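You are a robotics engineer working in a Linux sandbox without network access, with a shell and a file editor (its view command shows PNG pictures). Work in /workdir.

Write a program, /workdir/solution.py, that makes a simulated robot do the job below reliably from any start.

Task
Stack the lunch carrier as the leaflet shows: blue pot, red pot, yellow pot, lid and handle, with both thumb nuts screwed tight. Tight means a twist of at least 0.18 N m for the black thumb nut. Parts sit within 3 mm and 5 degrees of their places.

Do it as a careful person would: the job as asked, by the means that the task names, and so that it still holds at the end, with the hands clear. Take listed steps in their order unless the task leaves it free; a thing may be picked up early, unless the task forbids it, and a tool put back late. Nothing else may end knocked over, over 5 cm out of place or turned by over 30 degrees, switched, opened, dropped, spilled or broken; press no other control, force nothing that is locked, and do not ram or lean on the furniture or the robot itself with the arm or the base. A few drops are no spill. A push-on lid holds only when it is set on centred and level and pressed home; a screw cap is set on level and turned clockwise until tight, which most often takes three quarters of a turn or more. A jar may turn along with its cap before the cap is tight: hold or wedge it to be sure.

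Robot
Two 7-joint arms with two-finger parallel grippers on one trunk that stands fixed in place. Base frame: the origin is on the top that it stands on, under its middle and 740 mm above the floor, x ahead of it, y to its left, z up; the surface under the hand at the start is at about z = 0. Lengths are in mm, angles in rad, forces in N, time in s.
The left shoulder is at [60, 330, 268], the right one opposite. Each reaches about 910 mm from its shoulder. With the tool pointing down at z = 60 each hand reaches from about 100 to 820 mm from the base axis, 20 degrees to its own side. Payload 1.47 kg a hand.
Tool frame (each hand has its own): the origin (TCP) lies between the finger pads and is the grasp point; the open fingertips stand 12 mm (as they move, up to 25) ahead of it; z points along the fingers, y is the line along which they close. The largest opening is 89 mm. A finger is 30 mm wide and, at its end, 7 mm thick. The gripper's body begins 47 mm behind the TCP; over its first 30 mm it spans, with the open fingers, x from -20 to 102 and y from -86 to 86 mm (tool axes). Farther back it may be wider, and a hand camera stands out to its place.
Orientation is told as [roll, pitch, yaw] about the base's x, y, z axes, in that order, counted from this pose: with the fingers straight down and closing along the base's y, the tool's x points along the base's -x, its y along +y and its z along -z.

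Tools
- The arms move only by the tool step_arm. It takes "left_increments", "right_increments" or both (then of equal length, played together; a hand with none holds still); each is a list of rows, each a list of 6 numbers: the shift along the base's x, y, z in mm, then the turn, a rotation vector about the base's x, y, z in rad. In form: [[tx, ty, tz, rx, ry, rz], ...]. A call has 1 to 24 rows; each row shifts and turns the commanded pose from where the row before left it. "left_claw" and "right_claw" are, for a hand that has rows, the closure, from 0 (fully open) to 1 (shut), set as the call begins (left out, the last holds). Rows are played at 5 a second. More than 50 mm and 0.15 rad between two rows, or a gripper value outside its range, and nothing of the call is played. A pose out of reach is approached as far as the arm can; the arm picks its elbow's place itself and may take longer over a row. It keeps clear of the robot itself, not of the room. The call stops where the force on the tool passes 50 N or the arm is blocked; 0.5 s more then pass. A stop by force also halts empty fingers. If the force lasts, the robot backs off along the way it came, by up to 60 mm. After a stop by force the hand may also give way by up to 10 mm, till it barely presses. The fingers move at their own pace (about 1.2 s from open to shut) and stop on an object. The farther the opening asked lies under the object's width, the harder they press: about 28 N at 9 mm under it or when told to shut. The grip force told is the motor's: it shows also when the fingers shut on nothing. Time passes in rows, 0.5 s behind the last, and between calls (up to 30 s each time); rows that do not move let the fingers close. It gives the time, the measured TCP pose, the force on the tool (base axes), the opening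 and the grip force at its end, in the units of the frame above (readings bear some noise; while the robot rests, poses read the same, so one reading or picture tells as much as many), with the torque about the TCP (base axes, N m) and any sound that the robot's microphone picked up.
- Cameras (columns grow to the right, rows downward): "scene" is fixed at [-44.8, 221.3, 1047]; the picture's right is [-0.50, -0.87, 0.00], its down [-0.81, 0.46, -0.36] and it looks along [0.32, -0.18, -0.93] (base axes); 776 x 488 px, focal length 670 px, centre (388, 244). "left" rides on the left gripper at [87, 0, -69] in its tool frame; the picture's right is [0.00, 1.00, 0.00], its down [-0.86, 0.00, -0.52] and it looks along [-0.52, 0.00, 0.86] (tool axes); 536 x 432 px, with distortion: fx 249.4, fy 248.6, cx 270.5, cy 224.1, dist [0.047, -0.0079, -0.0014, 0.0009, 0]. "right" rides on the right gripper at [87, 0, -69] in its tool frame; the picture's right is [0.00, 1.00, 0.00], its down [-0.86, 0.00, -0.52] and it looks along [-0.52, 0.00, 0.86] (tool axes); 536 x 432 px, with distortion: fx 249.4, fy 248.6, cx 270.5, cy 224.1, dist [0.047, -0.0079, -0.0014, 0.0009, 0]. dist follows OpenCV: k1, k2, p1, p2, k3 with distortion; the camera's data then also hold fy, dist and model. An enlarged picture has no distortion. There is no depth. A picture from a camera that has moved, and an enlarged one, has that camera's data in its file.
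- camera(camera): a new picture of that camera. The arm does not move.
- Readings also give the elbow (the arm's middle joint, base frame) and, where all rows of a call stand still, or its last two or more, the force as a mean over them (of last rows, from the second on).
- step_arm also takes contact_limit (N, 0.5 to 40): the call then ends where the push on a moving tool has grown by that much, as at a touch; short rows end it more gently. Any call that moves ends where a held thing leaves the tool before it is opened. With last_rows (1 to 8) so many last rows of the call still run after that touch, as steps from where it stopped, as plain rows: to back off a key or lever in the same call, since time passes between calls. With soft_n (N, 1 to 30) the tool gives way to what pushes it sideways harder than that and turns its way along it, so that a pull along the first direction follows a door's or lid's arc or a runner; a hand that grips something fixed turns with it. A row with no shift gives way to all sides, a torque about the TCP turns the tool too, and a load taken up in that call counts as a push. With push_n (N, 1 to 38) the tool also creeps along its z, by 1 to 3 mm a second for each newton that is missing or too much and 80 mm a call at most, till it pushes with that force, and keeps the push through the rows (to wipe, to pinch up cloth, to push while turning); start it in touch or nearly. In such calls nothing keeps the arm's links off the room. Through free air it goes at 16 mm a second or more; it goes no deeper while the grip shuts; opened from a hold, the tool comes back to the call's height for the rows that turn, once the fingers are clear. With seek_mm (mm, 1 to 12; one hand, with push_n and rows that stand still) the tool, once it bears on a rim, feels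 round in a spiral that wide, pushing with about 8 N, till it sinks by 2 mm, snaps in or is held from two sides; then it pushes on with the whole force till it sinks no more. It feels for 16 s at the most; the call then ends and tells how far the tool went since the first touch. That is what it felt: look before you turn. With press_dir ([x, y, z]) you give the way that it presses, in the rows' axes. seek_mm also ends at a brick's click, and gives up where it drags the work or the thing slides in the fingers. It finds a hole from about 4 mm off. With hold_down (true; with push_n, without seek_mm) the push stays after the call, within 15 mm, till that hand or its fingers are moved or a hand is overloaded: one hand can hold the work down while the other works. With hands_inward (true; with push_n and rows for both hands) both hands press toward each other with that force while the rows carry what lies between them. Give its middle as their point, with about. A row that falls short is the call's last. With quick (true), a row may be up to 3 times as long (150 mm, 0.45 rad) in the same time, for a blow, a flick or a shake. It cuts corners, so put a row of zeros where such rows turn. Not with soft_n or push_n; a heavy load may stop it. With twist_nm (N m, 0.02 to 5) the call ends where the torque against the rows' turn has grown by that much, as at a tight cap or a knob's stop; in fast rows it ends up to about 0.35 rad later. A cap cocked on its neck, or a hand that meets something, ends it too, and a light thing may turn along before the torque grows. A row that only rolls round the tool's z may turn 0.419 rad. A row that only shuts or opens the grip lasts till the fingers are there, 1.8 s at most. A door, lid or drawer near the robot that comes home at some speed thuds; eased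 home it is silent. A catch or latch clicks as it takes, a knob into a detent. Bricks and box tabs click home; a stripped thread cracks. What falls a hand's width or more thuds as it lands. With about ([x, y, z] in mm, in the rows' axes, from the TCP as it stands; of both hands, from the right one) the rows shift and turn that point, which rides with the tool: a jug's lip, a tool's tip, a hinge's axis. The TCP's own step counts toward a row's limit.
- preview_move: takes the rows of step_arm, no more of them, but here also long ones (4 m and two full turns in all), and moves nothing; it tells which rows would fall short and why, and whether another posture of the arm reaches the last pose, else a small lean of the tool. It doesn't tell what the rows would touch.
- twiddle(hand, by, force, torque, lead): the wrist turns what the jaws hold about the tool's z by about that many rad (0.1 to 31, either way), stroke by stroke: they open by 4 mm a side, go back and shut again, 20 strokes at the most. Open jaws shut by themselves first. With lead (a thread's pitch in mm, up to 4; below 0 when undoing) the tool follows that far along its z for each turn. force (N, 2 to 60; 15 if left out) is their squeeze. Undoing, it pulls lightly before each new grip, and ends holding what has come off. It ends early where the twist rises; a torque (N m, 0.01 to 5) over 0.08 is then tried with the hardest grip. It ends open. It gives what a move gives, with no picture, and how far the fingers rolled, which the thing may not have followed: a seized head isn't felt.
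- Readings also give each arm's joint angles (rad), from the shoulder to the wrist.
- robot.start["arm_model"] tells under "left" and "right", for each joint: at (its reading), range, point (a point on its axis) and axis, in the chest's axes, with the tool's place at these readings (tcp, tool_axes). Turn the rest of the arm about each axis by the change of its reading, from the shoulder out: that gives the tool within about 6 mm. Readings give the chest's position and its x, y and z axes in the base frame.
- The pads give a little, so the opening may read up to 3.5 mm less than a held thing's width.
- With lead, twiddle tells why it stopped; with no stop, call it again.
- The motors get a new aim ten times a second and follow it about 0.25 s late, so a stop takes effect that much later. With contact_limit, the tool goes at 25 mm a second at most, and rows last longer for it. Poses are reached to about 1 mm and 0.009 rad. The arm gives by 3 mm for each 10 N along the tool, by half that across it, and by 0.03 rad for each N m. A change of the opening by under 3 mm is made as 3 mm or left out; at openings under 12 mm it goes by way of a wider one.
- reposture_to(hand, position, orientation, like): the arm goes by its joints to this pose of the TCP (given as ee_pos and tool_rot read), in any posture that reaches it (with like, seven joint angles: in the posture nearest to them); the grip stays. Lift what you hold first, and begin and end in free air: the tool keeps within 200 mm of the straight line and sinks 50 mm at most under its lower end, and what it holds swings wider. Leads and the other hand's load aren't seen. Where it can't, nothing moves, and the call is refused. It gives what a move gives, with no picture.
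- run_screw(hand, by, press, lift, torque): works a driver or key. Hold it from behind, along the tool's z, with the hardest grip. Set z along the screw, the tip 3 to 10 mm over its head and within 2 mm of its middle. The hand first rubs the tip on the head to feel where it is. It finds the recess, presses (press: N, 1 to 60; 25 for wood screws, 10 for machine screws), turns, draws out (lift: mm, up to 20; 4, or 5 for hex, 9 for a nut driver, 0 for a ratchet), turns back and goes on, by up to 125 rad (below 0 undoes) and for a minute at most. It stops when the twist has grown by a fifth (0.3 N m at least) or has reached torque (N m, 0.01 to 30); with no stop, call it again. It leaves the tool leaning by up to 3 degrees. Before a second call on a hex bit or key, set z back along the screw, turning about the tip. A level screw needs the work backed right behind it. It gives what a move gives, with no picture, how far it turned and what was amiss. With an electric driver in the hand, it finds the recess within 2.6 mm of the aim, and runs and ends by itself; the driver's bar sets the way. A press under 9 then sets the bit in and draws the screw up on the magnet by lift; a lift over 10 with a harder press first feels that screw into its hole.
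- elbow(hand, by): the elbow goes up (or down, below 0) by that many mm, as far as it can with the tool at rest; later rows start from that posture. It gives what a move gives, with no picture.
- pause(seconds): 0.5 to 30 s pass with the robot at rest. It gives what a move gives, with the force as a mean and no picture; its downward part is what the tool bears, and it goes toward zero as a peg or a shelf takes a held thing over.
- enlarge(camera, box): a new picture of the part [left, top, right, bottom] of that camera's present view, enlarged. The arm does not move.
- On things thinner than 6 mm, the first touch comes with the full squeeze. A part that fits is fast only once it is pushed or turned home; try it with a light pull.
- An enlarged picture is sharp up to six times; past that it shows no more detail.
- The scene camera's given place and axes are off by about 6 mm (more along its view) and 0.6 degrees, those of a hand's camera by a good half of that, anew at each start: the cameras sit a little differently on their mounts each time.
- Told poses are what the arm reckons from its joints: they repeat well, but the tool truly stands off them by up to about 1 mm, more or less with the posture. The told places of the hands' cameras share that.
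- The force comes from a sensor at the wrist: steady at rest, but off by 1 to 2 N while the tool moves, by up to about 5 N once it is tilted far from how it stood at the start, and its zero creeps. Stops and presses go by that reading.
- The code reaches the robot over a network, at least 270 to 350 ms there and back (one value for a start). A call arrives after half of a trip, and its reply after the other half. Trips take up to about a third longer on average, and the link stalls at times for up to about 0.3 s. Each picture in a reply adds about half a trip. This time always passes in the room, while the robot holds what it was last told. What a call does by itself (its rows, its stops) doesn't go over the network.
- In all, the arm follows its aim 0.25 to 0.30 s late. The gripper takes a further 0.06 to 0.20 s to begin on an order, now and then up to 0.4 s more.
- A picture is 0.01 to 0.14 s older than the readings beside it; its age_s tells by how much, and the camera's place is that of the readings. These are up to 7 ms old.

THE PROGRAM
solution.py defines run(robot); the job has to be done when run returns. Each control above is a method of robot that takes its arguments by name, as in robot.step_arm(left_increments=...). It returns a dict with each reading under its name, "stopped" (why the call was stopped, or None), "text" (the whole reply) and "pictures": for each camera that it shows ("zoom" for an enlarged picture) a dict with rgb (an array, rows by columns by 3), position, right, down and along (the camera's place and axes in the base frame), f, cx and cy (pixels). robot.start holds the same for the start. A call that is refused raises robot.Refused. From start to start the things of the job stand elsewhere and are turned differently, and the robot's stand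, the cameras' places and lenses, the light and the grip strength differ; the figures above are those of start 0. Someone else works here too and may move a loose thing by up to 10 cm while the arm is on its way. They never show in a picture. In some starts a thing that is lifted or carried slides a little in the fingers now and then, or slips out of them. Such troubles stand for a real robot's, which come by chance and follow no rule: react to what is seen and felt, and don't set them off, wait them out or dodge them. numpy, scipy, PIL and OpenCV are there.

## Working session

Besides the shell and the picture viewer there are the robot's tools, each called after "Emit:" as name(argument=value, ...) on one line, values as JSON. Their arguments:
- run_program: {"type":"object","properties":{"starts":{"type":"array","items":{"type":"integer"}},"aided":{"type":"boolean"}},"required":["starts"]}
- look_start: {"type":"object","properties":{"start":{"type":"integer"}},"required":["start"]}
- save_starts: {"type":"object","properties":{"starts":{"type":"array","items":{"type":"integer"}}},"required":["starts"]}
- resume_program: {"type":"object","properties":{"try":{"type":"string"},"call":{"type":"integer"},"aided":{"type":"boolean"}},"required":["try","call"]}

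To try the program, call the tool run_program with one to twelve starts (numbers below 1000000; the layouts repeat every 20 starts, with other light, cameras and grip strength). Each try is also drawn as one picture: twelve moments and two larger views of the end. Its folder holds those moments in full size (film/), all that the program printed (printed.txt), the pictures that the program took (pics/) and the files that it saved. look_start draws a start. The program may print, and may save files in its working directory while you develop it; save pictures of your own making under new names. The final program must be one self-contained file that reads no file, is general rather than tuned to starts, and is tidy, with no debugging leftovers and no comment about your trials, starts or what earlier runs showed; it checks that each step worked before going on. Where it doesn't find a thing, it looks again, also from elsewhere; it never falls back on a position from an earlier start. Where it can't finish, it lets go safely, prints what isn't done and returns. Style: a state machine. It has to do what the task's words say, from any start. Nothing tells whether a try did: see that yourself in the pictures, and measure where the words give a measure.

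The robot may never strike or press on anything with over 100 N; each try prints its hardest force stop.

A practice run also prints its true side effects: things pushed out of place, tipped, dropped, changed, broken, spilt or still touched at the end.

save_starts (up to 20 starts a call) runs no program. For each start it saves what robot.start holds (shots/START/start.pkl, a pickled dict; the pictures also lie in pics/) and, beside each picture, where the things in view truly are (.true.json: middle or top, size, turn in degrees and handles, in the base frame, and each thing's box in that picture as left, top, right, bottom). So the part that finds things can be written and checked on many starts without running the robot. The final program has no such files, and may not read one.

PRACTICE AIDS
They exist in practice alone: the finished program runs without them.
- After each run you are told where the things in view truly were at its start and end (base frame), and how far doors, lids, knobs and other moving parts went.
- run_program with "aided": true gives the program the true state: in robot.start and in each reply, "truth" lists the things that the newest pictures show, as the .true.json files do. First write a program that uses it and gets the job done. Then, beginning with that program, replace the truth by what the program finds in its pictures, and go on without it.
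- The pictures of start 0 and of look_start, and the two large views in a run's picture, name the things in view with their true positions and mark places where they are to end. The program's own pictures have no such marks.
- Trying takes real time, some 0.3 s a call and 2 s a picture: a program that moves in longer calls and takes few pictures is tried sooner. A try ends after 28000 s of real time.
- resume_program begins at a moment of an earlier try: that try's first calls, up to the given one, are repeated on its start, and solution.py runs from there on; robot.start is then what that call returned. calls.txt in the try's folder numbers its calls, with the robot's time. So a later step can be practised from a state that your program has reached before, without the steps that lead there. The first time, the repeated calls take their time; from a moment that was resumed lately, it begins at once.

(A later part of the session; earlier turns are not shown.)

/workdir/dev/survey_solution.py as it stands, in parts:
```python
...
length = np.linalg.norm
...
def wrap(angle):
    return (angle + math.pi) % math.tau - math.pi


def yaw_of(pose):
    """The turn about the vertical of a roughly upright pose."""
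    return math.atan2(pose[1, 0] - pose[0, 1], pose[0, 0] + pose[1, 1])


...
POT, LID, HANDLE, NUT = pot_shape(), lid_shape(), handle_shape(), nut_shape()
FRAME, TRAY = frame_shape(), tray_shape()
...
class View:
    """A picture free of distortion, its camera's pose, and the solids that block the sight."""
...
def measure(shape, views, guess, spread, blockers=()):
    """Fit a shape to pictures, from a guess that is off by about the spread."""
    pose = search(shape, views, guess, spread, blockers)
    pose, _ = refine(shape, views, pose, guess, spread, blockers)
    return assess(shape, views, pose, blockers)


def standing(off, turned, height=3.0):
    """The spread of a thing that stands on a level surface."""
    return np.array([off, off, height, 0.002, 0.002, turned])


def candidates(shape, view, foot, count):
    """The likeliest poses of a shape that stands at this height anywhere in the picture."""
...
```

Emit:
run_program(starts=[22,23,24,25,26,27,28,29,30], aided=true)

```text
start 22: the program ran to its end; ended at 40 s after 24 calls; force stops 0; side effects: none; picture: runs/010_start22/film.png
truly, at the start (base frame, mm): lunch carrier frame middle [385.0, 207.0, 88.0], turned -66.0 degrees; blue lunch pot middle [435.0, 464.0, 27.0], turned -94.0 degrees; red lunch pot middle [443.0, -35.0, 27.0], turned -90.0 degrees; yellow lunch pot middle [289.0, 474.0, 27.0], turned -94.0 degrees; white lunch pot lid middle [295.0, -7.0, 21.0], turned -90.0 degrees; carrying handle middle [390.0, -163.0, 41.0], turned 0.0 degrees; black thumb nut middle [258.0, -157.0, 13.0], turned 118.0 degrees; black thumb nut middle [166.0, -167.0, 8.0], turned -80.0 degrees; lunch carrier leaflet middle [635.0, 195.0, 133.0], turned -90.0 degrees;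 brown parts tray middle [370.0, -65.0, 9.0], turned -90.0 degrees; brown parts tray middle [362.0, 469.0, 7.0], turned -94.0 degrees
truly, at the end (base frame, mm): lunch carrier frame middle [385.0, 207.0, 88.0], turned -66.0 degrees; blue lunch pot middle [435.0, 464.0, 27.0], turned -94.0 degrees; red lunch pot middle [443.0, -35.0, 27.0], turned -90.0 degrees; yellow lunch pot middle [289.0, 474.0, 27.0], turned -94.0 degrees; white lunch pot lid middle [295.0, -7.0, 21.0], turned -90.0 degrees; carrying handle middle [390.0, -163.0, 41.0], turned 0.0 degrees; black thumb nut middle [258.0, -157.0, 13.0], turned 118.0 degrees; black thumb nut middle [166.0, -167.0, 8.0], turned -80.0 degrees; brown parts tray middle [362.0, 469.0, 7.0], turned -94.0 degrees; brown parts tray middle [370.0, -65.0, 9.0], turned -90.0 degrees; lunch carrier leaflet middle [635.0, 195.0, 133.0], turned -90.0 degrees

start 23: the program ran to its end; ended at 35 s after 24 calls; force stops 0; side effects: none; picture: runs/010_start23/film.png
truly, at the start (base frame, mm): lunch carrier frame middle [379.0, 109.0, 88.0], turned -101.0 degrees; blue lunch pot middle [430.0, 355.0, 27.0], turned -91.0 degrees; red lunch pot middle [438.0, -130.0, 27.0], turned -88.0 degrees; yellow lunch pot middle [284.0, 357.0, 27.0], turned -91.0 degrees; white lunch pot lid middle [289.0, -108.0, 21.0], turned -88.0 degrees; carrying handle middle [391.0, -260.0, 41.0], turned 2.0 degrees; black thumb nut middle [124.0, -175.0, 8.0], turned 169.0 degrees; black thumb nut middle [296.0, -196.0, 13.0], turned -172.0 degrees; brown parts tray middle [367.0, -163.0, 9.0], turned -88.0 degrees; lunch carrier leaflet middle [635.0, 95.0, 133.0], turned -90.0 degrees; brown parts tray middle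 [357.0, 356.0, 7.0], turned -91.0 degrees
truly, at the end (base frame, mm): lunch carrier frame middle [379.0, 109.0, 88.0], turned -101.0 degrees; blue lunch pot middle [430.0, 355.0, 27.0], turned -91.0 degrees; red lunch pot middle [438.0, -130.0, 27.0], turned -88.0 degrees; yellow lunch pot middle [284.0, 357.0, 27.0], turned -91.0 degrees; white lunch pot lid middle [289.0, -108.0, 21.0], turned -88.0 degrees; carrying handle middle [391.0, -260.0, 41.0], turned 2.0 degrees; black thumb nut middle [124.0, -175.0, 8.0], turned 169.0 degrees; black thumb nut middle [296.0, -196.0, 13.0], turned -172.0 degrees; brown parts tray middle [357.0, 356.0, 7.0], turned -91.0 degrees; brown parts tray middle [367.0, -163.0, 9.0], turned -88.0 degrees; lunch carrier leaflet middle [635.0, 95.0, 133.0], turned -90.0 degrees

start 24: the program ran to its end; ended at 38 s after 24 calls; force stops 0; side effects: none; picture: runs/010_start24/film.png
truly, at the start (base frame, mm): lunch carrier frame middle [387.0, 158.0, 88.0], turned 27.0 degrees; blue lunch pot middle [426.0, 410.0, 27.0], turned -95.0 degrees; red lunch pot middle [430.0, -101.0, 27.0], turned -87.0 degrees; yellow lunch pot middle [281.0, 423.0, 27.0], turned -95.0 degrees; white lunch pot lid middle [281.0, -81.0, 21.0], turned -87.0 degrees; carrying handle middle [384.0, -232.0, 41.0], turned 3.0 degrees; black thumb nut middle [285.0, -199.0, 13.0], turned -85.0 degrees; black thumb nut middle [196.0, -211.0, 8.0], turned -134.0 degrees; brown parts tray middle [359.0, -135.0, 9.0], turned -87.0 degrees; lunch carrier leaflet middle [632.0, 128.0, 133.0], turned -90.0 degrees; brown parts tray middle [354.0, 417.0, 7.0], turned -95.0 degrees
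truly, at the end (base frame, mm): lunch carrier frame middle [387.0, 158.0, 88.0], turned 27.0 degrees; blue lunch pot middle [426.0, 410.0, 27.0], turned -95.0 degrees; red lunch pot middle [430.0, -101.0, 27.0], turned -87.0 degrees; yellow lunch pot middle [281.0, 423.0, 27.0], turned -95.0 degrees; white lunch pot lid middle [281.0, -81.0, 21.0], turned -87.0 degrees; carrying handle middle [384.0, -232.0, 41.0], turned 3.0 degrees; black thumb nut middle [285.0, -199.0, 13.0], turned -85.0 degrees; black thumb nut middle [196.0, -211.0, 8.0], turned -134.0 degrees; brown parts tray middle [354.0, 417.0, 7.0], turned -95.0 degrees; brown parts tray middle [359.0, -135.0, 9.0], turned -87.0 degrees; lunch carrier leaflet middle [632.0, 128.0, 133.0], turned -90.0 degrees

start 25: the program ran to its end; ended at 39 s after 24 calls; force stops 0; side effects: none; picture: runs/010_start25/film.png
truly, at the start (base frame, mm): lunch carrier frame middle [414.0, 177.0, 88.0], turned 0.0 degrees; blue lunch pot middle [419.0, 404.0, 27.0], turned -88.0 degrees; red lunch pot middle [431.0, -89.0, 27.0], turned -86.0 degrees; yellow lunch pot middle [274.0, 456.0, 27.0], turned 99.0 degrees; white lunch pot lid middle [281.0, -71.0, 21.0], turned -86.0 degrees; carrying handle middle [387.0, -220.0, 41.0], turned 4.0 degrees; black thumb nut middle [82.0, -115.0, 8.0], turned 163.0 degrees; black thumb nut middle [249.0, -242.0, 13.0], turned -82.0 degrees; brown parts tray middle [360.0, -124.0, 9.0], turned -86.0 degrees; lunch carrier leaflet middle [634.0, 140.0, 133.0], turned -90.0 degrees; brown parts tray middle [346.0, 401.0, 7.0], turned -88.0 degrees
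truly, at the end (base frame, mm): lunch carrier frame middle [414.0, 177.0, 88.0], turned 0.0 degrees; blue lunch pot middle [419.0, 404.0, 27.0], turned -88.0 degrees; red lunch pot middle [431.0, -89.0, 27.0], turned -86.0 degrees; yellow lunch pot middle [274.0, 456.0, 27.0], turned 99.0 degrees; white lunch pot lid middle [281.0, -71.0, 21.0], turned -86.0 degrees; carrying handle middle [387.0, -220.0, 41.0], turned 4.0 degrees; black thumb nut middle [82.0, -115.0, 8.0], turned 163.0 degrees; black thumb nut middle [249.0, -242.0, 13.0], turned -82.0 degrees; brown parts tray middle [346.0, 401.0, 7.0], turned -88.0 degrees; brown parts tray middle [360.0, -124.0, 9.0], turned -86.0 degrees; lunch carrier leaflet middle [634.0, 140.0, 133.0], turned -90.0 degrees

start 26: the program ran to its end; ended at 37 s after 24 calls; force stops 0; side effects: none; picture: runs/010_start26/film.png
truly, at the start (base frame, mm): lunch carrier frame middle [364.0, 128.0, 88.0], turned 177.0 degrees; blue lunch pot middle [424.0, 376.0, 27.0], turned -95.0 degrees; red lunch pot middle [443.0, -85.0, 27.0], turned -90.0 degrees; yellow lunch pot middle [279.0, 388.0, 27.0], turned -95.0 degrees; white lunch pot lid middle [295.0, -57.0, 21.0], turned -90.0 degrees; carrying handle middle [390.0, -213.0, 41.0], turned 0.0 degrees; black thumb nut middle [242.0, -203.0, 13.0], turned 7.0 degrees; black thumb nut middle [157.0, -158.0, 8.0], turned 113.0 degrees; brown parts tray middle [370.0, -115.0, 9.0], turned -90.0 degrees; lunch carrier leaflet middle [635.0, 145.0, 133.0], turned -90.0 degrees
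truly, at the end (base frame, mm): lunch carrier frame middle [364.0, 128.0, 88.0], turned 177.0 degrees; blue lunch pot middle [424.0, 376.0, 27.0], turned -95.0 degrees; red lunch pot middle [443.0, -85.0, 27.0], turned -90.0 degrees; yellow lunch pot middle [279.0, 388.0, 27.0], turned -95.0 degrees; white lunch pot lid middle [295.0, -57.0, 21.0], turned -90.0 degrees; carrying handle middle [390.0, -213.0, 41.0], turned 0.0 degrees; black thumb nut middle [242.0, -203.0, 13.0], turned 7.0 degrees; brown parts tray middle [352.0, 382.0, 7.0], turned -95.0 degrees; brown parts tray middle [370.0, -115.0, 9.0], turned -90.0 degrees; lunch carrier leaflet middle [635.0, 145.0, 133.0], turned -90.0 degrees

start 27: the program ran to its end; ended at 37 s after 24 calls; force stops 0; side effects: none; picture: runs/010_start27/film.png
truly, at the start (base frame, mm): lunch carrier frame middle [312.0, 148.0, 88.0], turned 11.0 degrees; blue lunch pot middle [416.0, 406.0, 27.0], turned -87.0 degrees; red lunch pot middle [443.0, -85.0, 27.0], turned -90.0 degrees; yellow lunch pot middle [270.0, 397.0, 27.0], turned -87.0 degrees; white lunch pot lid middle [295.0, -57.0, 21.0], turned -90.0 degrees; carrying handle middle [390.0, -213.0, 41.0], turned 0.0 degrees; black thumb nut middle [320.0, -155.0, 13.0], turned -90.0 degrees; black thumb nut middle [116.0, -208.0, 8.0], turned -104.0 degrees; brown parts tray middle [370.0, -115.0, 9.0], turned -90.0 degrees; lunch carrier leaflet middle [635.0, 145.0, 133.0], turned -90.0 degrees; brown parts tray middle [343.0, 402.0, 7.0], turned -87.0 degrees
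truly, at the end (base frame, mm): lunch carrier frame middle [312.0, 148.0, 88.0], turned 11.0 degrees; blue lunch pot middle [416.0, 406.0, 27.0], turned -87.0 degrees; red lunch pot middle [443.0, -85.0, 27.0], turned -90.0 degrees; yellow lunch pot middle [270.0, 397.0, 27.0], turned -87.0 degrees; white lunch pot lid middle [295.0, -57.0, 21.0], turned -90.0 degrees; carrying handle middle [390.0, -213.0, 41.0], turned 0.0 degrees; black thumb nut middle [320.0, -155.0, 13.0], turned -90.0 degrees; black thumb nut middle [116.0, -208.0, 8.0], turned -104.0 degrees; brown parts tray middle [343.0, 402.0, 7.0], turned -87.0 degrees; brown parts tray middle [370.0, -115.0, 9.0], turned -90.0 degrees; lunch carrier leaflet middle [635.0, 145.0, 133.0], turned -90.0 degrees

start 28: the program ran to its end; ended at 35 s after 24 calls; force stops 0; side effects: none; picture: runs/010_start28/film.png
truly, at the start (base frame, mm): lunch carrier frame middle [350.0, 96.0, 88.0], turned 22.0 degrees; blue lunch pot middle [417.0, 368.0, 27.0], turned -90.0 degrees; red lunch pot middle [446.0, -138.0, 27.0], turned -90.0 degrees; yellow lunch pot middle [264.0, 409.0, 27.0], turned -80.0 degrees; white lunch pot lid middle [298.0, -110.0, 21.0], turned -90.0 degrees; carrying handle middle [393.0, -266.0, 41.0], turned 0.0 degrees; black thumb nut middle [268.0, -218.0, 13.0], turned 167.0 degrees; black thumb nut middle [183.0, -218.0, 8.0], turned 0.0 degrees; brown parts tray middle [373.0, -168.0, 9.0], turned -90.0 degrees; lunch carrier leaflet middle [635.0, 95.0, 133.0], turned -90.0 degrees; brown parts tray middle [344.0, 368.0, 7.0], turned -90.0 degrees
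truly, at the end (base frame, mm): lunch carrier frame middle [350.0, 96.0, 88.0], turned 22.0 degrees; blue lunch pot middle [417.0, 368.0, 27.0], turned -90.0 degrees; red lunch pot middle [446.0, -138.0, 27.0], turned -90.0 degrees; yellow lunch pot middle [264.0, 409.0, 27.0], turned -80.0 degrees; white lunch pot lid middle [298.0, -110.0, 21.0], turned -90.0 degrees; carrying handle middle [393.0, -266.0, 41.0], turned 0.0 degrees; black thumb nut middle [268.0, -218.0, 13.0], turned 167.0 degrees; black thumb nut middle [183.0, -218.0, 8.0], turned 0.0 degrees; brown parts tray middle [344.0, 368.0, 7.0], turned -90.0 degrees; brown parts tray middle [373.0, -168.0, 9.0], turned -90.0 degrees; lunch carrier leaflet middle [635.0, 95.0, 133.0], turned -90.0 degrees

start 29: the program ran to its end; ended at 38 s after 24 calls; force stops 0; side effects: none; picture: runs/010_start29/film.png
truly, at the start (base frame, mm): lunch carrier frame middle [339.0, 104.0, 88.0], turned -179.0 degrees; blue lunch pot middle [371.0, 349.0, 27.0], turned -98.0 degrees; red lunch pot middle [393.0, -135.0, 27.0], turned -90.0 degrees; yellow lunch pot middle [226.0, 368.0, 27.0], turned -98.0 degrees; white lunch pot lid middle [245.0, -107.0, 21.0], turned -90.0 degrees; carrying handle middle [340.0, -263.0, 41.0], turned 0.0 degrees; black thumb nut middle [189.0, -274.0, 13.0], turned -116.0 degrees; black thumb nut middle [76.0, -235.0, 8.0], turned -71.0 degrees; lunch carrier leaflet middle [585.0, 95.0, 133.0], turned -90.0 degrees; brown parts tray middle [320.0, -165.0, 9.0], turned -90.0 degrees; brown parts tray middle [299.0, 358.0, 7.0], turned -98.0 degrees
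truly, at the end (base frame, mm): lunch carrier frame middle [339.0, 104.0, 88.0], turned -179.0 degrees; blue lunch pot middle [371.0, 349.0, 27.0], turned -98.0 degrees; red lunch pot middle [393.0, -135.0, 27.0], turned -90.0 degrees; yellow lunch pot middle [226.0, 368.0, 27.0], turned -98.0 degrees; white lunch pot lid middle [245.0, -107.0, 21.0], turned -90.0 degrees; carrying handle middle [340.0, -263.0, 41.0], turned 0.0 degrees; black thumb nut middle [189.0, -274.0, 13.0], turned -116.0 degrees; black thumb nut middle [76.0, -235.0, 8.0], turned -71.0 degrees; brown parts tray middle [299.0, 358.0, 7.0], turned -98.0 degrees; brown parts tray middle [320.0, -165.0, 9.0], turned -90.0 degrees; lunch carrier leaflet middle [585.0, 95.0, 133.0], turned -90.0 degrees

start 30: the program ran to its end; ended at 37 s after 24 calls; force stops 0; side effects: none; picture: runs/010_start30/film.png
truly, at the start (base frame, mm): lunch carrier frame middle [319.0, 157.0, 88.0], turned 97.0 degrees; blue lunch pot middle [418.0, 430.0, 27.0], turned -88.0 degrees; red lunch pot middle [443.0, -85.0, 27.0], turned -90.0 degrees; yellow lunch pot middle [272.0, 425.0, 27.0], turned -88.0 degrees; white lunch pot lid middle [295.0, -57.0, 21.0], turned -90.0 degrees; carrying handle middle [390.0, -213.0, 41.0], turned 0.0 degrees; black thumb nut middle [246.0, -171.0, 13.0], turned -81.0 degrees; black thumb nut middle [138.0, -172.0, 8.0], turned 81.0 degrees; brown parts tray middle [370.0, -115.0, 9.0], turned -90.0 degrees; lunch carrier leaflet middle [635.0, 145.0, 133.0], turned -90.0 degrees; brown parts tray middle [345.0, 428.0, 7.0], turned -88.0 degrees
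truly, at the end (base frame, mm): lunch carrier frame middle [319.0, 157.0, 88.0], turned 97.0 degrees; blue lunch pot middle [418.0, 430.0, 27.0], turned -88.0 degrees; red lunch pot middle [443.0, -85.0, 27.0], turned -90.0 degrees; yellow lunch pot middle [272.0, 425.0, 27.0], turned -88.0 degrees; white lunch pot lid middle [295.0, -57.0, 21.0], turned -90.0 degrees; carrying handle middle [390.0, -213.0, 41.0], turned 0.0 degrees; black thumb nut middle [246.0, -171.0, 13.0], turned -81.0 degrees; brown parts tray middle [345.0, 428.0, 7.0], turned -88.0 degrees; brown parts tray middle [370.0, -115.0, 9.0], turned -90.0 degrees; lunch carrier leaflet middle [635.0, 145.0, 133.0], turned -90.0 degrees
```

Emit:
run_program(starts=[31,32,33,34,35,36,37,38,39], aided=true)

```text
start 31: the program ran to its end; ended at 36 s after 24 calls; force stops 0; side effects: none; picture: runs/011_start31/film.png
truly, at the start (base frame, mm): lunch carrier frame middle [412.0, 153.0, 88.0], turned 4.0 degrees; blue lunch pot middle [423.0, 436.0, 27.0], turned -85.0 degrees; red lunch pot middle [443.0, -85.0, 27.0], turned -90.0 degrees; yellow lunch pot middle [278.0, 424.0, 27.0], turned -85.0 degrees; white lunch pot lid middle [295.0, -57.0, 21.0], turned -90.0 degrees; carrying handle middle [390.0, -213.0, 41.0], turned 0.0 degrees; black thumb nut middle [142.0, -134.0, 8.0], turned -102.0 degrees; black thumb nut middle [61.0, -175.0, 8.0], turned 160.0 degrees; brown parts tray middle [370.0, -115.0, 9.0], turned -90.0 degrees; lunch carrier leaflet middle [635.0, 145.0, 133.0], turned -90.0 degrees; brown parts tray middle [350.0, 430.0, 7.0], turned -85.0 degrees
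truly, at the end (base frame, mm): lunch carrier frame middle [412.0, 153.0, 88.0], turned 4.0 degrees; blue lunch pot middle [423.0, 436.0, 27.0], turned -85.0 degrees; red lunch pot middle [443.0, -85.0, 27.0], turned -90.0 degrees; yellow lunch pot middle [278.0, 424.0, 27.0], turned -85.0 degrees; white lunch pot lid middle [295.0, -57.0, 21.0], turned -90.0 degrees; carrying handle middle [390.0, -213.0, 41.0], turned 0.0 degrees; brown parts tray middle [350.0, 430.0, 7.0], turned -85.0 degrees; brown parts tray middle [370.0, -115.0, 9.0], turned -90.0 degrees; lunch carrier leaflet middle [635.0, 145.0, 133.0], turned -90.0 degrees

start 32: the program ran to its end; ended at 37 s after 24 calls; force stops 0; side effects: none; picture: runs/011_start32/film.png
truly, at the start (base frame, mm): lunch carrier frame middle [337.0, 147.0, 88.0], turned 35.0 degrees; blue lunch pot middle [375.0, 406.0, 27.0], turned -86.0 degrees; red lunch pot middle [393.0, -85.0, 27.0], turned -90.0 degrees; yellow lunch pot middle [229.0, 395.0, 27.0], turned -86.0 degrees; white lunch pot lid middle [245.0, -57.0, 21.0], turned -90.0 degrees; carrying handle middle [340.0, -213.0, 41.0], turned 0.0 degrees; black thumb nut middle [76.0, -162.0, 8.0], turned 11.0 degrees; lunch carrier leaflet middle [585.0, 145.0, 133.0], turned -90.0 degrees; brown parts tray middle [320.0, -115.0, 9.0], turned -90.0 degrees; brown parts tray middle [302.0, 401.0, 7.0], turned -86.0 degrees
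truly, at the end (base frame, mm): lunch carrier frame middle [337.0, 147.0, 88.0], turned 35.0 degrees; blue lunch pot middle [375.0, 406.0, 27.0], turned -86.0 degrees; red lunch pot middle [393.0, -85.0, 27.0], turned -90.0 degrees; yellow lunch pot middle [229.0, 395.0, 27.0], turned -86.0 degrees; white lunch pot lid middle [245.0, -57.0, 21.0], turned -90.0 degrees; carrying handle middle [340.0, -213.0, 41.0], turned 0.0 degrees; black thumb nut middle [73.0, -231.0, 8.0], turned -66.0 degrees; brown parts tray middle [302.0, 401.0, 7.0], turned -86.0 degrees; brown parts tray middle [320.0, -115.0, 9.0], turned -90.0 degrees; lunch carrier leaflet middle [585.0, 145.0, 133.0], turned -90.0 degrees

start 33: the program ran to its end; ended at 37 s after 24 calls; force stops 0; side effects: none; picture: runs/011_start33/film.png
truly, at the start (base frame, mm): lunch carrier frame middle [351.0, 151.0, 88.0], turned -6.0 degrees; blue lunch pot middle [427.0, 403.0, 27.0], turned -85.0 degrees; red lunch pot middle [443.0, -85.0, 27.0], turned -90.0 degrees; yellow lunch pot middle [281.0, 391.0, 27.0], turned -85.0 degrees; white lunch pot lid middle [295.0, -57.0, 21.0], turned -90.0 degrees; carrying handle middle [390.0, -213.0, 41.0], turned 0.0 degrees; black thumb nut middle [154.0, -154.0, 8.0], turned -79.0 degrees; brown parts tray middle [370.0, -115.0, 9.0], turned -90.0 degrees; lunch carrier leaflet middle [635.0, 145.0, 133.0], turned -90.0 degrees; brown parts tray middle [354.0, 397.0, 7.0], turned -85.0 degrees
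truly, at the end (base frame, mm): lunch carrier frame middle [351.0, 151.0, 88.0], turned -6.0 degrees; blue lunch pot middle [427.0, 403.0, 27.0], turned -85.0 degrees; red lunch pot middle [443.0, -85.0, 27.0], turned -90.0 degrees; yellow lunch pot middle [281.0, 391.0, 27.0], turned -85.0 degrees; white lunch pot lid middle [295.0, -57.0, 21.0], turned -90.0 degrees; carrying handle middle [390.0, -213.0, 41.0], turned 0.0 degrees; brown parts tray middle [354.0, 397.0, 7.0], turned -85.0 degrees; brown parts tray middle [370.0, -115.0, 9.0], turned -90.0 degrees; lunch carrier leaflet middle [635.0, 145.0, 133.0], turned -90.0 degrees

start 34: the program ran to its end; ended at 38 s after 24 calls; force stops 0; side effects: none; picture: runs/011_start34/film.png
truly, at the start (base frame, mm): lunch carrier frame middle [273.0, 158.0, 88.0], turned -165.0 degrees; blue lunch pot middle [413.0, 433.0, 27.0], turned -95.0 degrees; red lunch pot middle [443.0, -85.0, 27.0], turned -90.0 degrees; yellow lunch pot middle [277.0, 437.0, 27.0], turned 84.0 degrees; white lunch pot lid middle [295.0, -57.0, 21.0], turned -90.0 degrees; carrying handle middle [390.0, -213.0, 41.0], turned 0.0 degrees; black thumb nut middle [162.0, -170.0, 8.0], turned -174.0 degrees; black thumb nut middle [315.0, -264.0, 8.0], turned -157.0 degrees; lunch carrier leaflet middle [635.0, 145.0, 133.0], turned -90.0 degrees; brown parts tray middle [370.0, -115.0, 9.0], turned -90.0 degrees; brown parts tray middle [340.0, 439.0, 7.0], turned -95.0 degrees
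truly, at the end (base frame, mm): lunch carrier frame middle [273.0, 158.0, 88.0], turned -165.0 degrees; blue lunch pot middle [413.0, 433.0, 27.0], turned -95.0 degrees; red lunch pot middle [443.0, -85.0, 27.0], turned -90.0 degrees; yellow lunch pot middle [277.0, 437.0, 27.0], turned 84.0 degrees; white lunch pot lid middle [295.0, -57.0, 21.0], turned -90.0 degrees; carrying handle middle [390.0, -213.0, 41.0], turned 0.0 degrees; black thumb nut middle [315.0, -264.0, 8.0], turned -157.0 degrees; brown parts tray middle [340.0, 439.0, 7.0], turned -95.0 degrees; brown parts tray middle [370.0, -115.0, 9.0], turned -90.0 degrees; lunch carrier leaflet middle [635.0, 145.0, 133.0], turned -90.0 degrees

start 35: the program ran to its end; ended at 36 s after 24 calls; force stops 0; side effects: none; picture: runs/011_start35/film.png
truly, at the start (base frame, mm): lunch carrier frame middle [421.0, 153.0, 88.0], turned -53.0 degrees; blue lunch pot middle [431.0, 414.0, 27.0], turned -94.0 degrees; red lunch pot middle [443.0, -85.0, 27.0], turned -90.0 degrees; yellow lunch pot middle [275.0, 483.0, 27.0], turned 112.0 degrees; white lunch pot lid middle [295.0, -57.0, 21.0], turned -90.0 degrees; carrying handle middle [390.0, -213.0, 41.0], turned 0.0 degrees; black thumb nut middle [181.0, -230.0, 8.0], turned -162.0 degrees; black thumb nut middle [179.0, -112.0, 8.0], turned -168.0 degrees; brown parts tray middle [370.0, -115.0, 9.0], turned -90.0 degrees; lunch carrier leaflet middle [635.0, 145.0, 133.0], turned -90.0 degrees; brown parts tray middle [358.0, 419.0, 7.0], turned -94.0 degrees
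truly, at the end (base frame, mm): lunch carrier frame middle [421.0, 153.0, 88.0], turned -53.0 degrees; blue lunch pot middle [431.0, 414.0, 27.0], turned -94.0 degrees; red lunch pot middle [443.0, -85.0, 27.0], turned -90.0 degrees; yellow lunch pot middle [275.0, 483.0, 27.0], turned 112.0 degrees; white lunch pot lid middle [295.0, -57.0, 21.0], turned -90.0 degrees; carrying handle middle [390.0, -213.0, 41.0], turned 0.0 degrees; black thumb nut middle [181.0, -230.0, 8.0], turned -162.0 degrees; black thumb nut middle [179.0, -112.0, 8.0], turned -168.0 degrees; brown parts tray middle [358.0, 419.0, 7.0], turned -94.0 degrees; brown parts tray middle [370.0, -115.0, 9.0], turned -90.0 degrees; lunch carrier leaflet middle [635.0, 145.0, 133.0], turned -90.0 degrees

start 36: the program ran to its end; ended at 37 s after 24 calls; force stops 0; side effects: none; picture: runs/011_start36/film.png
truly, at the start (base frame, mm): lunch carrier frame middle [291.0, 117.0, 88.0], turned 175.0 degrees; blue lunch pot middle [365.0, 440.0, 27.0], turned -81.0 degrees; red lunch pot middle [393.0, -85.0, 27.0], turned -90.0 degrees; yellow lunch pot middle [221.0, 418.0, 27.0], turned -81.0 degrees; white lunch pot lid middle [245.0, -57.0, 21.0], turned -90.0 degrees; carrying handle middle [340.0, -213.0, 41.0], turned 0.0 degrees; black thumb nut middle [144.0, -112.0, 8.0], turned 72.0 degrees; black thumb nut middle [292.0, -152.0, 13.0], turned -117.0 degrees; lunch carrier leaflet middle [584.0, 95.0, 133.0], turned -90.0 degrees; brown parts tray middle [320.0, -115.0, 9.0], turned -90.0 degrees; brown parts tray middle [293.0, 429.0, 7.0], turned -81.0 degrees
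truly, at the end (base frame, mm): lunch carrier frame middle [291.0, 117.0, 88.0], turned 175.0 degrees; blue lunch pot middle [365.0, 440.0, 27.0], turned -81.0 degrees; red lunch pot middle [393.0, -85.0, 27.0], turned -90.0 degrees; yellow lunch pot middle [221.0, 418.0, 27.0], turned -81.0 degrees; white lunch pot lid middle [245.0, -57.0, 21.0], turned -90.0 degrees; carrying handle middle [340.0, -213.0, 41.0], turned 0.0 degrees; black thumb nut middle [144.0, -112.0, 8.0], turned 72.0 degrees; black thumb nut middle [292.0, -152.0, 13.0], turned -117.0 degrees; brown parts tray middle [293.0, 429.0, 7.0], turned -81.0 degrees; brown parts tray middle [320.0, -115.0, 9.0], turned -90.0 degrees; lunch carrier leaflet middle [584.0, 95.0, 133.0], turned -90.0 degrees

start 37: the program ran to its end; ended at 38 s after 24 calls; force stops 0; side effects: none; picture: runs/011_start37/film.png
truly, at the start (base frame, mm): lunch carrier frame middle [406.0, 98.0, 88.0], turned -132.0 degrees; blue lunch pot middle [415.0, 382.0, 27.0], turned -91.0 degrees; red lunch pot middle [443.0, -135.0, 27.0], turned -90.0 degrees; yellow lunch pot middle [255.0, 455.0, 27.0], turned -4.0 degrees; white lunch pot lid middle [295.0, -107.0, 21.0], turned -90.0 degrees; carrying handle middle [390.0, -263.0, 41.0], turned 0.0 degrees; black thumb nut middle [192.0, -204.0, 8.0], turned -25.0 degrees; black thumb nut middle [265.0, -250.0, 13.0], turned 63.0 degrees; lunch carrier leaflet middle [633.0, 77.0, 133.0], turned -90.0 degrees; brown parts tray middle [370.0, -165.0, 9.0], turned -90.0 degrees; brown parts tray middle [342.0, 384.0, 7.0], turned -91.0 degrees
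truly, at the end (base frame, mm): lunch carrier frame middle [406.0, 98.0, 88.0], turned -132.0 degrees; blue lunch pot middle [415.0, 382.0, 27.0], turned -91.0 degrees; red lunch pot middle [443.0, -135.0, 27.0], turned -90.0 degrees; yellow lunch pot middle [255.0, 455.0, 27.0], turned -4.0 degrees; white lunch pot lid middle [295.0, -107.0, 21.0], turned -90.0 degrees; carrying handle middle [390.0, -263.0, 41.0], turned 0.0 degrees; black thumb nut middle [265.0, -250.0, 13.0], turned 63.0 degrees; brown parts tray middle [342.0, 384.0, 7.0], turned -91.0 degrees; brown parts tray middle [370.0, -165.0, 9.0], turned -90.0 degrees; lunch carrier leaflet middle [633.0, 77.0, 133.0], turned -90.0 degrees

start 38: the program ran to its end; ended at 37 s after 24 calls; force stops 0; side effects: none; picture: runs/011_start38/film.png
truly, at the start (base frame, mm): lunch carrier frame middle [285.0, 118.0, 88.0], turned -4.0 degrees; blue lunch pot middle [415.0, 419.0, 27.0], turned -90.0 degrees; red lunch pot middle [443.0, -85.0, 27.0], turned -90.0 degrees; yellow lunch pot middle [269.0, 418.0, 27.0], turned -90.0 degrees; white lunch pot lid middle [295.0, -57.0, 21.0], turned -90.0 degrees; carrying handle middle [390.0, -213.0, 41.0], turned 0.0 degrees; black thumb nut middle [320.0, -155.0, 13.0], turned -90.0 degrees; black thumb nut middle [266.0, -206.0, 13.0], turned 33.0 degrees; brown parts tray middle [370.0, -115.0, 9.0], turned -90.0 degrees; lunch carrier leaflet middle [635.0, 145.0, 133.0], turned -90.0 degrees; brown parts tray middle [342.0, 419.0, 7.0], turned -90.0 degrees
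truly, at the end (base frame, mm): lunch carrier frame middle [285.0, 118.0, 88.0], turned -4.0 degrees; blue lunch pot middle [415.0, 419.0, 27.0], turned -90.0 degrees; red lunch pot middle [443.0, -85.0, 27.0], turned -90.0 degrees; yellow lunch pot middle [269.0, 418.0, 27.0], turned -90.0 degrees; white lunch pot lid middle [295.0, -57.0, 21.0], turned -90.0 degrees; carrying handle middle [390.0, -213.0, 41.0], turned 0.0 degrees; black thumb nut middle [320.0, -155.0, 13.0], turned -90.0 degrees; black thumb nut middle [266.0, -206.0, 13.0], turned 33.0 degrees; brown parts tray middle [342.0, 419.0, 7.0], turned -90.0 degrees; brown parts tray middle [370.0, -115.0, 9.0], turned -90.0 degrees; lunch carrier leaflet middle [635.0, 145.0, 133.0], turned -90.0 degrees

start 39: the program ran to its end; ended at 38 s after 24 calls; force stops 0; side effects: none; picture: runs/011_start39/film.png
truly, at the start (base frame, mm): lunch carrier frame middle [415.0, 151.0, 88.0], turned 176.0 degrees; blue lunch pot middle [428.0, 391.0, 27.0], turned -95.0 degrees; red lunch pot middle [443.0, -85.0, 27.0], turned -90.0 degrees; yellow lunch pot middle [283.0, 404.0, 27.0], turned -95.0 degrees; white lunch pot lid middle [295.0, -57.0, 21.0], turned -90.0 degrees; carrying handle middle [390.0, -213.0, 41.0], turned 0.0 degrees; black thumb nut middle [348.0, -164.0, 13.0], turned 47.0 degrees; lunch carrier leaflet middle [635.0, 145.0, 133.0], turned -90.0 degrees; brown parts tray middle [370.0, -115.0, 9.0], turned -90.0 degrees; brown parts tray middle [356.0, 397.0, 7.0], turned -95.0 degrees
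truly, at the end (base frame, mm): lunch carrier frame middle [415.0, 151.0, 88.0], turned 176.0 degrees; blue lunch pot middle [428.0, 391.0, 27.0], turned -95.0 degrees; red lunch pot middle [443.0, -85.0, 27.0], turned -90.0 degrees; yellow lunch pot middle [283.0, 404.0, 27.0], turned -95.0 degrees; white lunch pot lid middle [295.0, -57.0, 21.0], turned -90.0 degrees; carrying handle middle [390.0, -213.0, 41.0], turned 0.0 degrees; black thumb nut middle [348.0, -164.0, 13.0], turned 47.0 degrees; brown parts tray middle [356.0, 397.0, 7.0], turned -95.0 degrees; brown parts tray middle [370.0, -115.0, 9.0], turned -90.0 degrees; lunch carrier leaflet middle [635.0, 145.0, 133.0], turned -90.0 degrees
```

```bash
cd /workdir
cat src/[a-d]*.py > dev/lib.py; cat > dev/t_survey.py <<'E'
import sys,glob,pickle,time; sys.path.insert(0,'dev')
from lib import *
names={'frame':(FRAME,0,(0,)),'blue':(POT,2.5,(1,)),'yellow':(POT,2.5,(1,)),'red':(POT,2.5,(3,)),'lid':(LID,2.5,(3,)),'handle':(HANDLE,2.5,(3,)),'nut':(NUT,2.5,(2,)),'tray':(TRAY,0,(3,))}
res={}
for f in sorted(glob.glob('runs/*/survey.pkl')):
    S=pickle.load(open(f,'rb')); V=[View(v['pic'],v['cam'],v['block']) for v in S['views']]
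    for n,(sh,foot,vi) in names.items():
        if len(sys.argv)>1 and n not in sys.argv[1:]: continue
        T=[t for t in S['truth'] if n in t['name'] and (n!='tray' or t['centre'][1]<100)]
        same=[t for t in S['truth'] if 'pot' in t['name'] and 'lid' not in t['name']] if sh is POT else T
        v=V[vi[0]]; t0=time.time()
        C=[measure(sh,[v],c,standing(2.5,.04)) for c in candidates(sh,v,foot,6)]
        dt=time.time()-t0
        for t in T:
            d=[length(c.pose[:2,3]-t['centre'][:2]) for c in C]; k=int(np.argmin(d))
            false=[c.score for c in C if min(length(c.pose[:2,3]-q['centre'][:2]) for q in same)>12]
            res.setdefault(n,[]).append((int(f.split('start')[1][:2]),k,d[k],np.degrees(wrap(2*(yaw_of(C[k].pose)-np.radians(t['yaw'])))/2)*(sh.turns>1),C[k].score,max(false+[0]),dt))
for n,r in res.items():
    r=np.array(r); ok=r[:,2]<10
    print(n,'missed',r[~ok,0],'maxrank',r[ok,1].max(),'err %.1f/%.1f'%(np.median(r[ok,2]),r[ok,2].max()),'yaw %.1f'%abs(r[ok,3]).max(),'score min/med %.2f %.2f'%(r[ok,4].min(),np.median(r[ok,4])),'false med/max %.2f %.2f'%(np.median(r[:,5]),r[:,5].max()),'t %.1f'%r[:,6].mean())
E
time python3 dev/t_survey.py; python3 - <<'E'
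import pickle,glob,cv2,numpy as np
F=sorted(glob.glob('/workdir/runs/*/survey.pkl'))
rows=[]
for i in (5,9,12):
    S=pickle.load(open(F[i],'rb')); rows.append(np.hstack([cv2.resize(v['pic']['rgb'][:,:,::-1],(402,325),interpolation=cv2.INTER_AREA) for v in S['views']]))
cv2.imwrite('/workdir/tmp/a.png',np.vstack(rows))
E
```

```text
frame missed [] maxrank 2.0 err 3.2/8.4 yaw 0.9 score min/med 0.24 0.51 false med/max 0.30 0.50 t 0.6
blue missed [] maxrank 1.0 err 3.5/8.7 yaw 0.7 score min/med 0.49 0.56 false med/max 0.25 0.28 t 0.8
yellow missed [] maxrank 1.0 err 3.4/9.4 yaw 0.8 score min/med 0.48 0.57 false med/max 0.25 0.28 t 0.8
red missed [] maxrank 5.0 err 3.2/8.4 yaw 8.8 score min/med 0.23 0.58 false med/max 0.30 0.32 t 0.8
lid missed [] maxrank 1.0 err 2.9/8.0 yaw 0.0 score min/med 0.67 0.69 false med/max 0.46 0.69 t 0.3
handle missed [] maxrank 0.0 err 3.1/7.8 yaw 0.7 score min/med 0.52 0.56 false med/max 0.24 0.34 t 0.9
nut missed [] maxrank 3.0 err 3.3/8.7 yaw 0.0 score min/med 0.33 0.45 false med/max 0.46 0.52 t 0.3
tray missed [] maxrank 0.0 err 3.4/8.3 yaw 90.0 score min/med 0.57 0.65 false med/max 0.43 0.61 t 0.8
real	1m52.314s
user	1m52.484s
sys	0m0.520s
```

View /workdir/tmp/a.png

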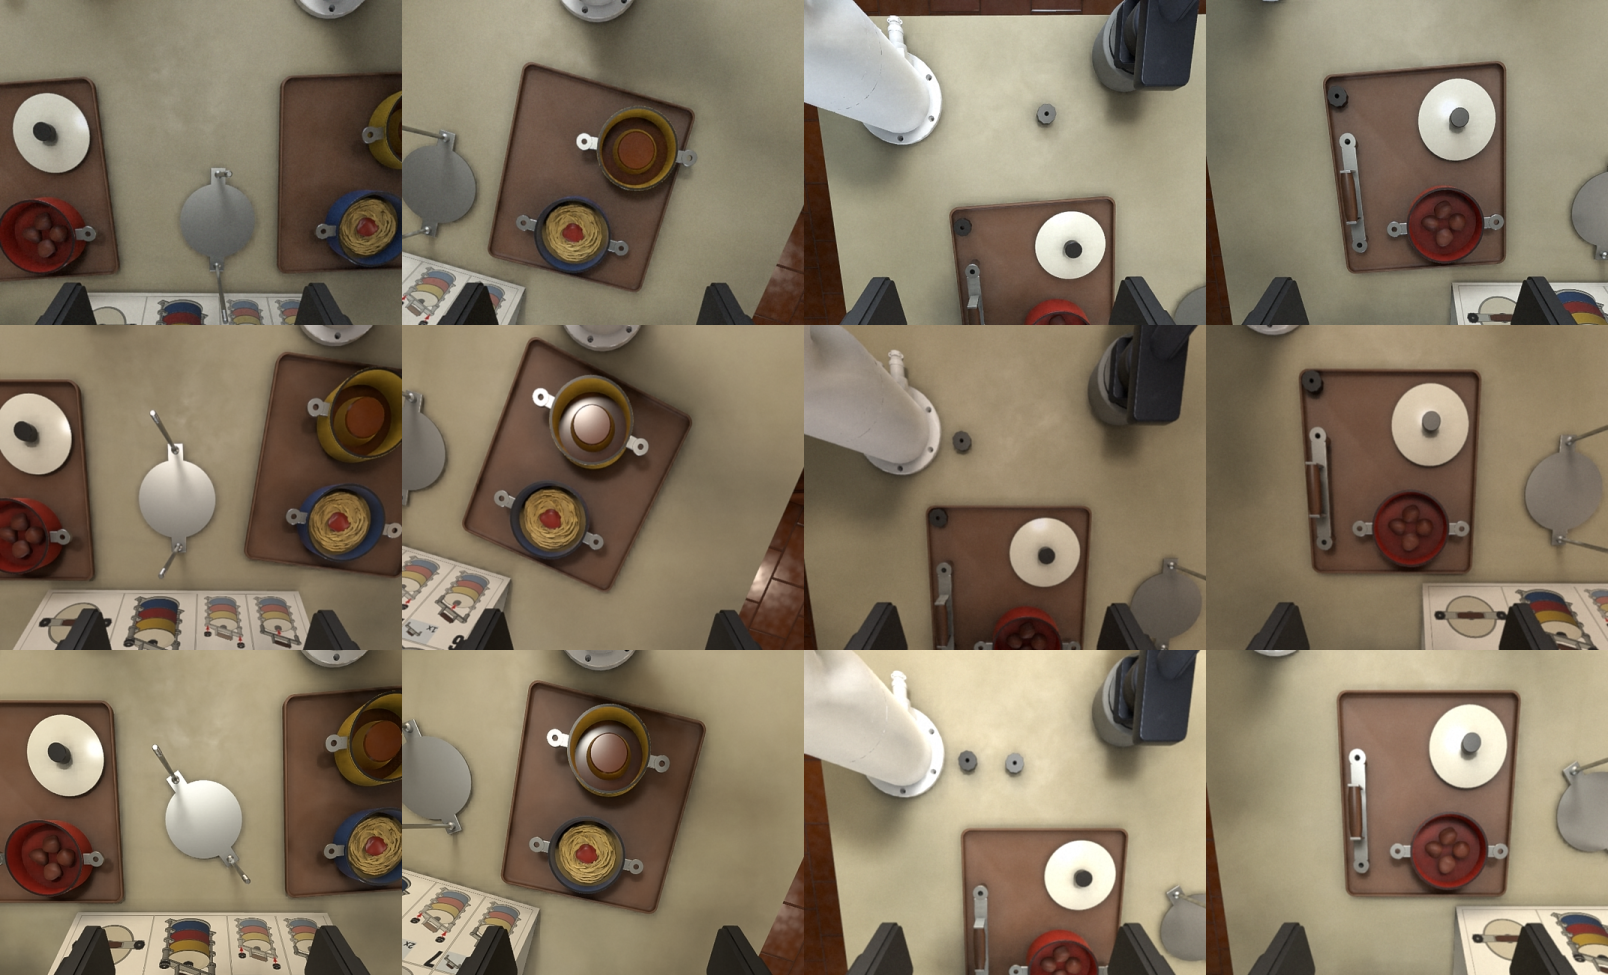

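```bash
cd /workdir; cat > tmp/e.py <<'E'
import sys,glob,pickle; sys.path.insert(0,'dev')
from lib import *
np.set_printoptions(linewidth=200,suppress=True,precision=2)
for f in sorted(glob.glob('runs/*/survey.pkl')):
    S=pickle.load(open(f,'rb')); o=[]
    for v in (S['views'][0],S['views'][3],S['cal']['right'][1][0]):
        im=cv2.GaussianBlur(v['pic']['rgb'].astype(np.float32),(0,0),.9); Y=im.mean(2,keepdims=True)
        gx=cv2.Sobel(im,cv2.CV_32F,1,0,scale=.25); gy=gx.mean(2,keepdims=True)
        o+=[np.median(Y),np.median(abs(gy)*1.73/(Y+30))*100,np.median(length(gx-gy,axis=2)/(Y[...,0]+30))*100,np.percentile(abs(gy)*1.73/(Y+30),99.5)*100]
    print(f[14:16],np.array(o))
E
python3 tmp/e.py
```

```text
20 [126.62   1.3    0.45  66.85 116.93   0.91   0.32  82.79  77.23   1.16   0.46  46.08]
21 [112.42   1.68   0.62  61.27 122.67   1.01   0.37  89.78  74.46   1.39   0.55  52.16]
22 [130.25   1.15   0.37  65.93 130.47   0.77   0.22  75.92  83.25   0.89   0.34  45.52]
23 [116.     1.37   0.47  61.72 123.48   0.75   0.22  76.05  72.52   0.95   0.38  55.94]
24 [111.68   1.73   0.64  62.2  129.2    1.13   0.41  70.5   72.86   1.6    0.65  48.02]
25 [105.61   1.55   0.55  60.66 122.     1.1    0.4   78.05  72.75   1.57   0.63  53.47]
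26 [122.76   1.1    0.29  63.55 129.16   0.93   0.29  67.3   74.61   1.25   0.48  43.16]
27 [116.76   0.98   0.27  75.2  120.25   1.39   0.54  67.56  76.27   1.86   0.78  47.47]
28 [134.38   1.27   0.43  67.09 109.5    1.17   0.43  69.    65.77   1.62   0.65  50.62]
29 [111.88   1.26   0.34  67.43 106.06   1.11   0.4   64.39  63.01   1.51   0.61  41.66]
30 [130.94   1.48   0.51  66.37 135.14   0.91   0.29  71.88  78.42   1.27   0.48  47.52]
31 [122.09   1.22   0.38  67.42 114.39   0.76   0.22  73.07  66.24   1.04   0.38  45.03]
32 [119.56   1.15   0.31  76.14 143.74   0.97   0.33  73.6   87.56   1.35   0.51  45.68]
33 [115.56   1.52   0.54  55.85 130.09   0.72   0.2   71.44  87.51   0.9    0.32  51.24]
34 [130.42   0.85   0.24  64.09 128.68   0.96   0.32  73.73  76.65   1.28   0.51  49.17]
35 [116.19   0.95   0.24  60.93 130.63   0.91   0.29  65.34  76.57   1.27   0.48  41.02]
36 [129.45   1.6    0.51  63.72 145.26   0.82   0.22  87.27  98.16   0.99   0.34  55.32]
37 [111.35   1.08   0.35  60.66 122.39   0.81   0.23  73.09  68.22   1.07   0.4   52.13]
38 [116.2    0.88   0.26  67.63 130.62   0.9    0.29  72.44  75.73   1.2    0.48  50.05]
39 [102.05   1.02   0.27  65.67 121.68   0.91   0.3   64.27  68.59   1.26   0.5   43.76]
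```

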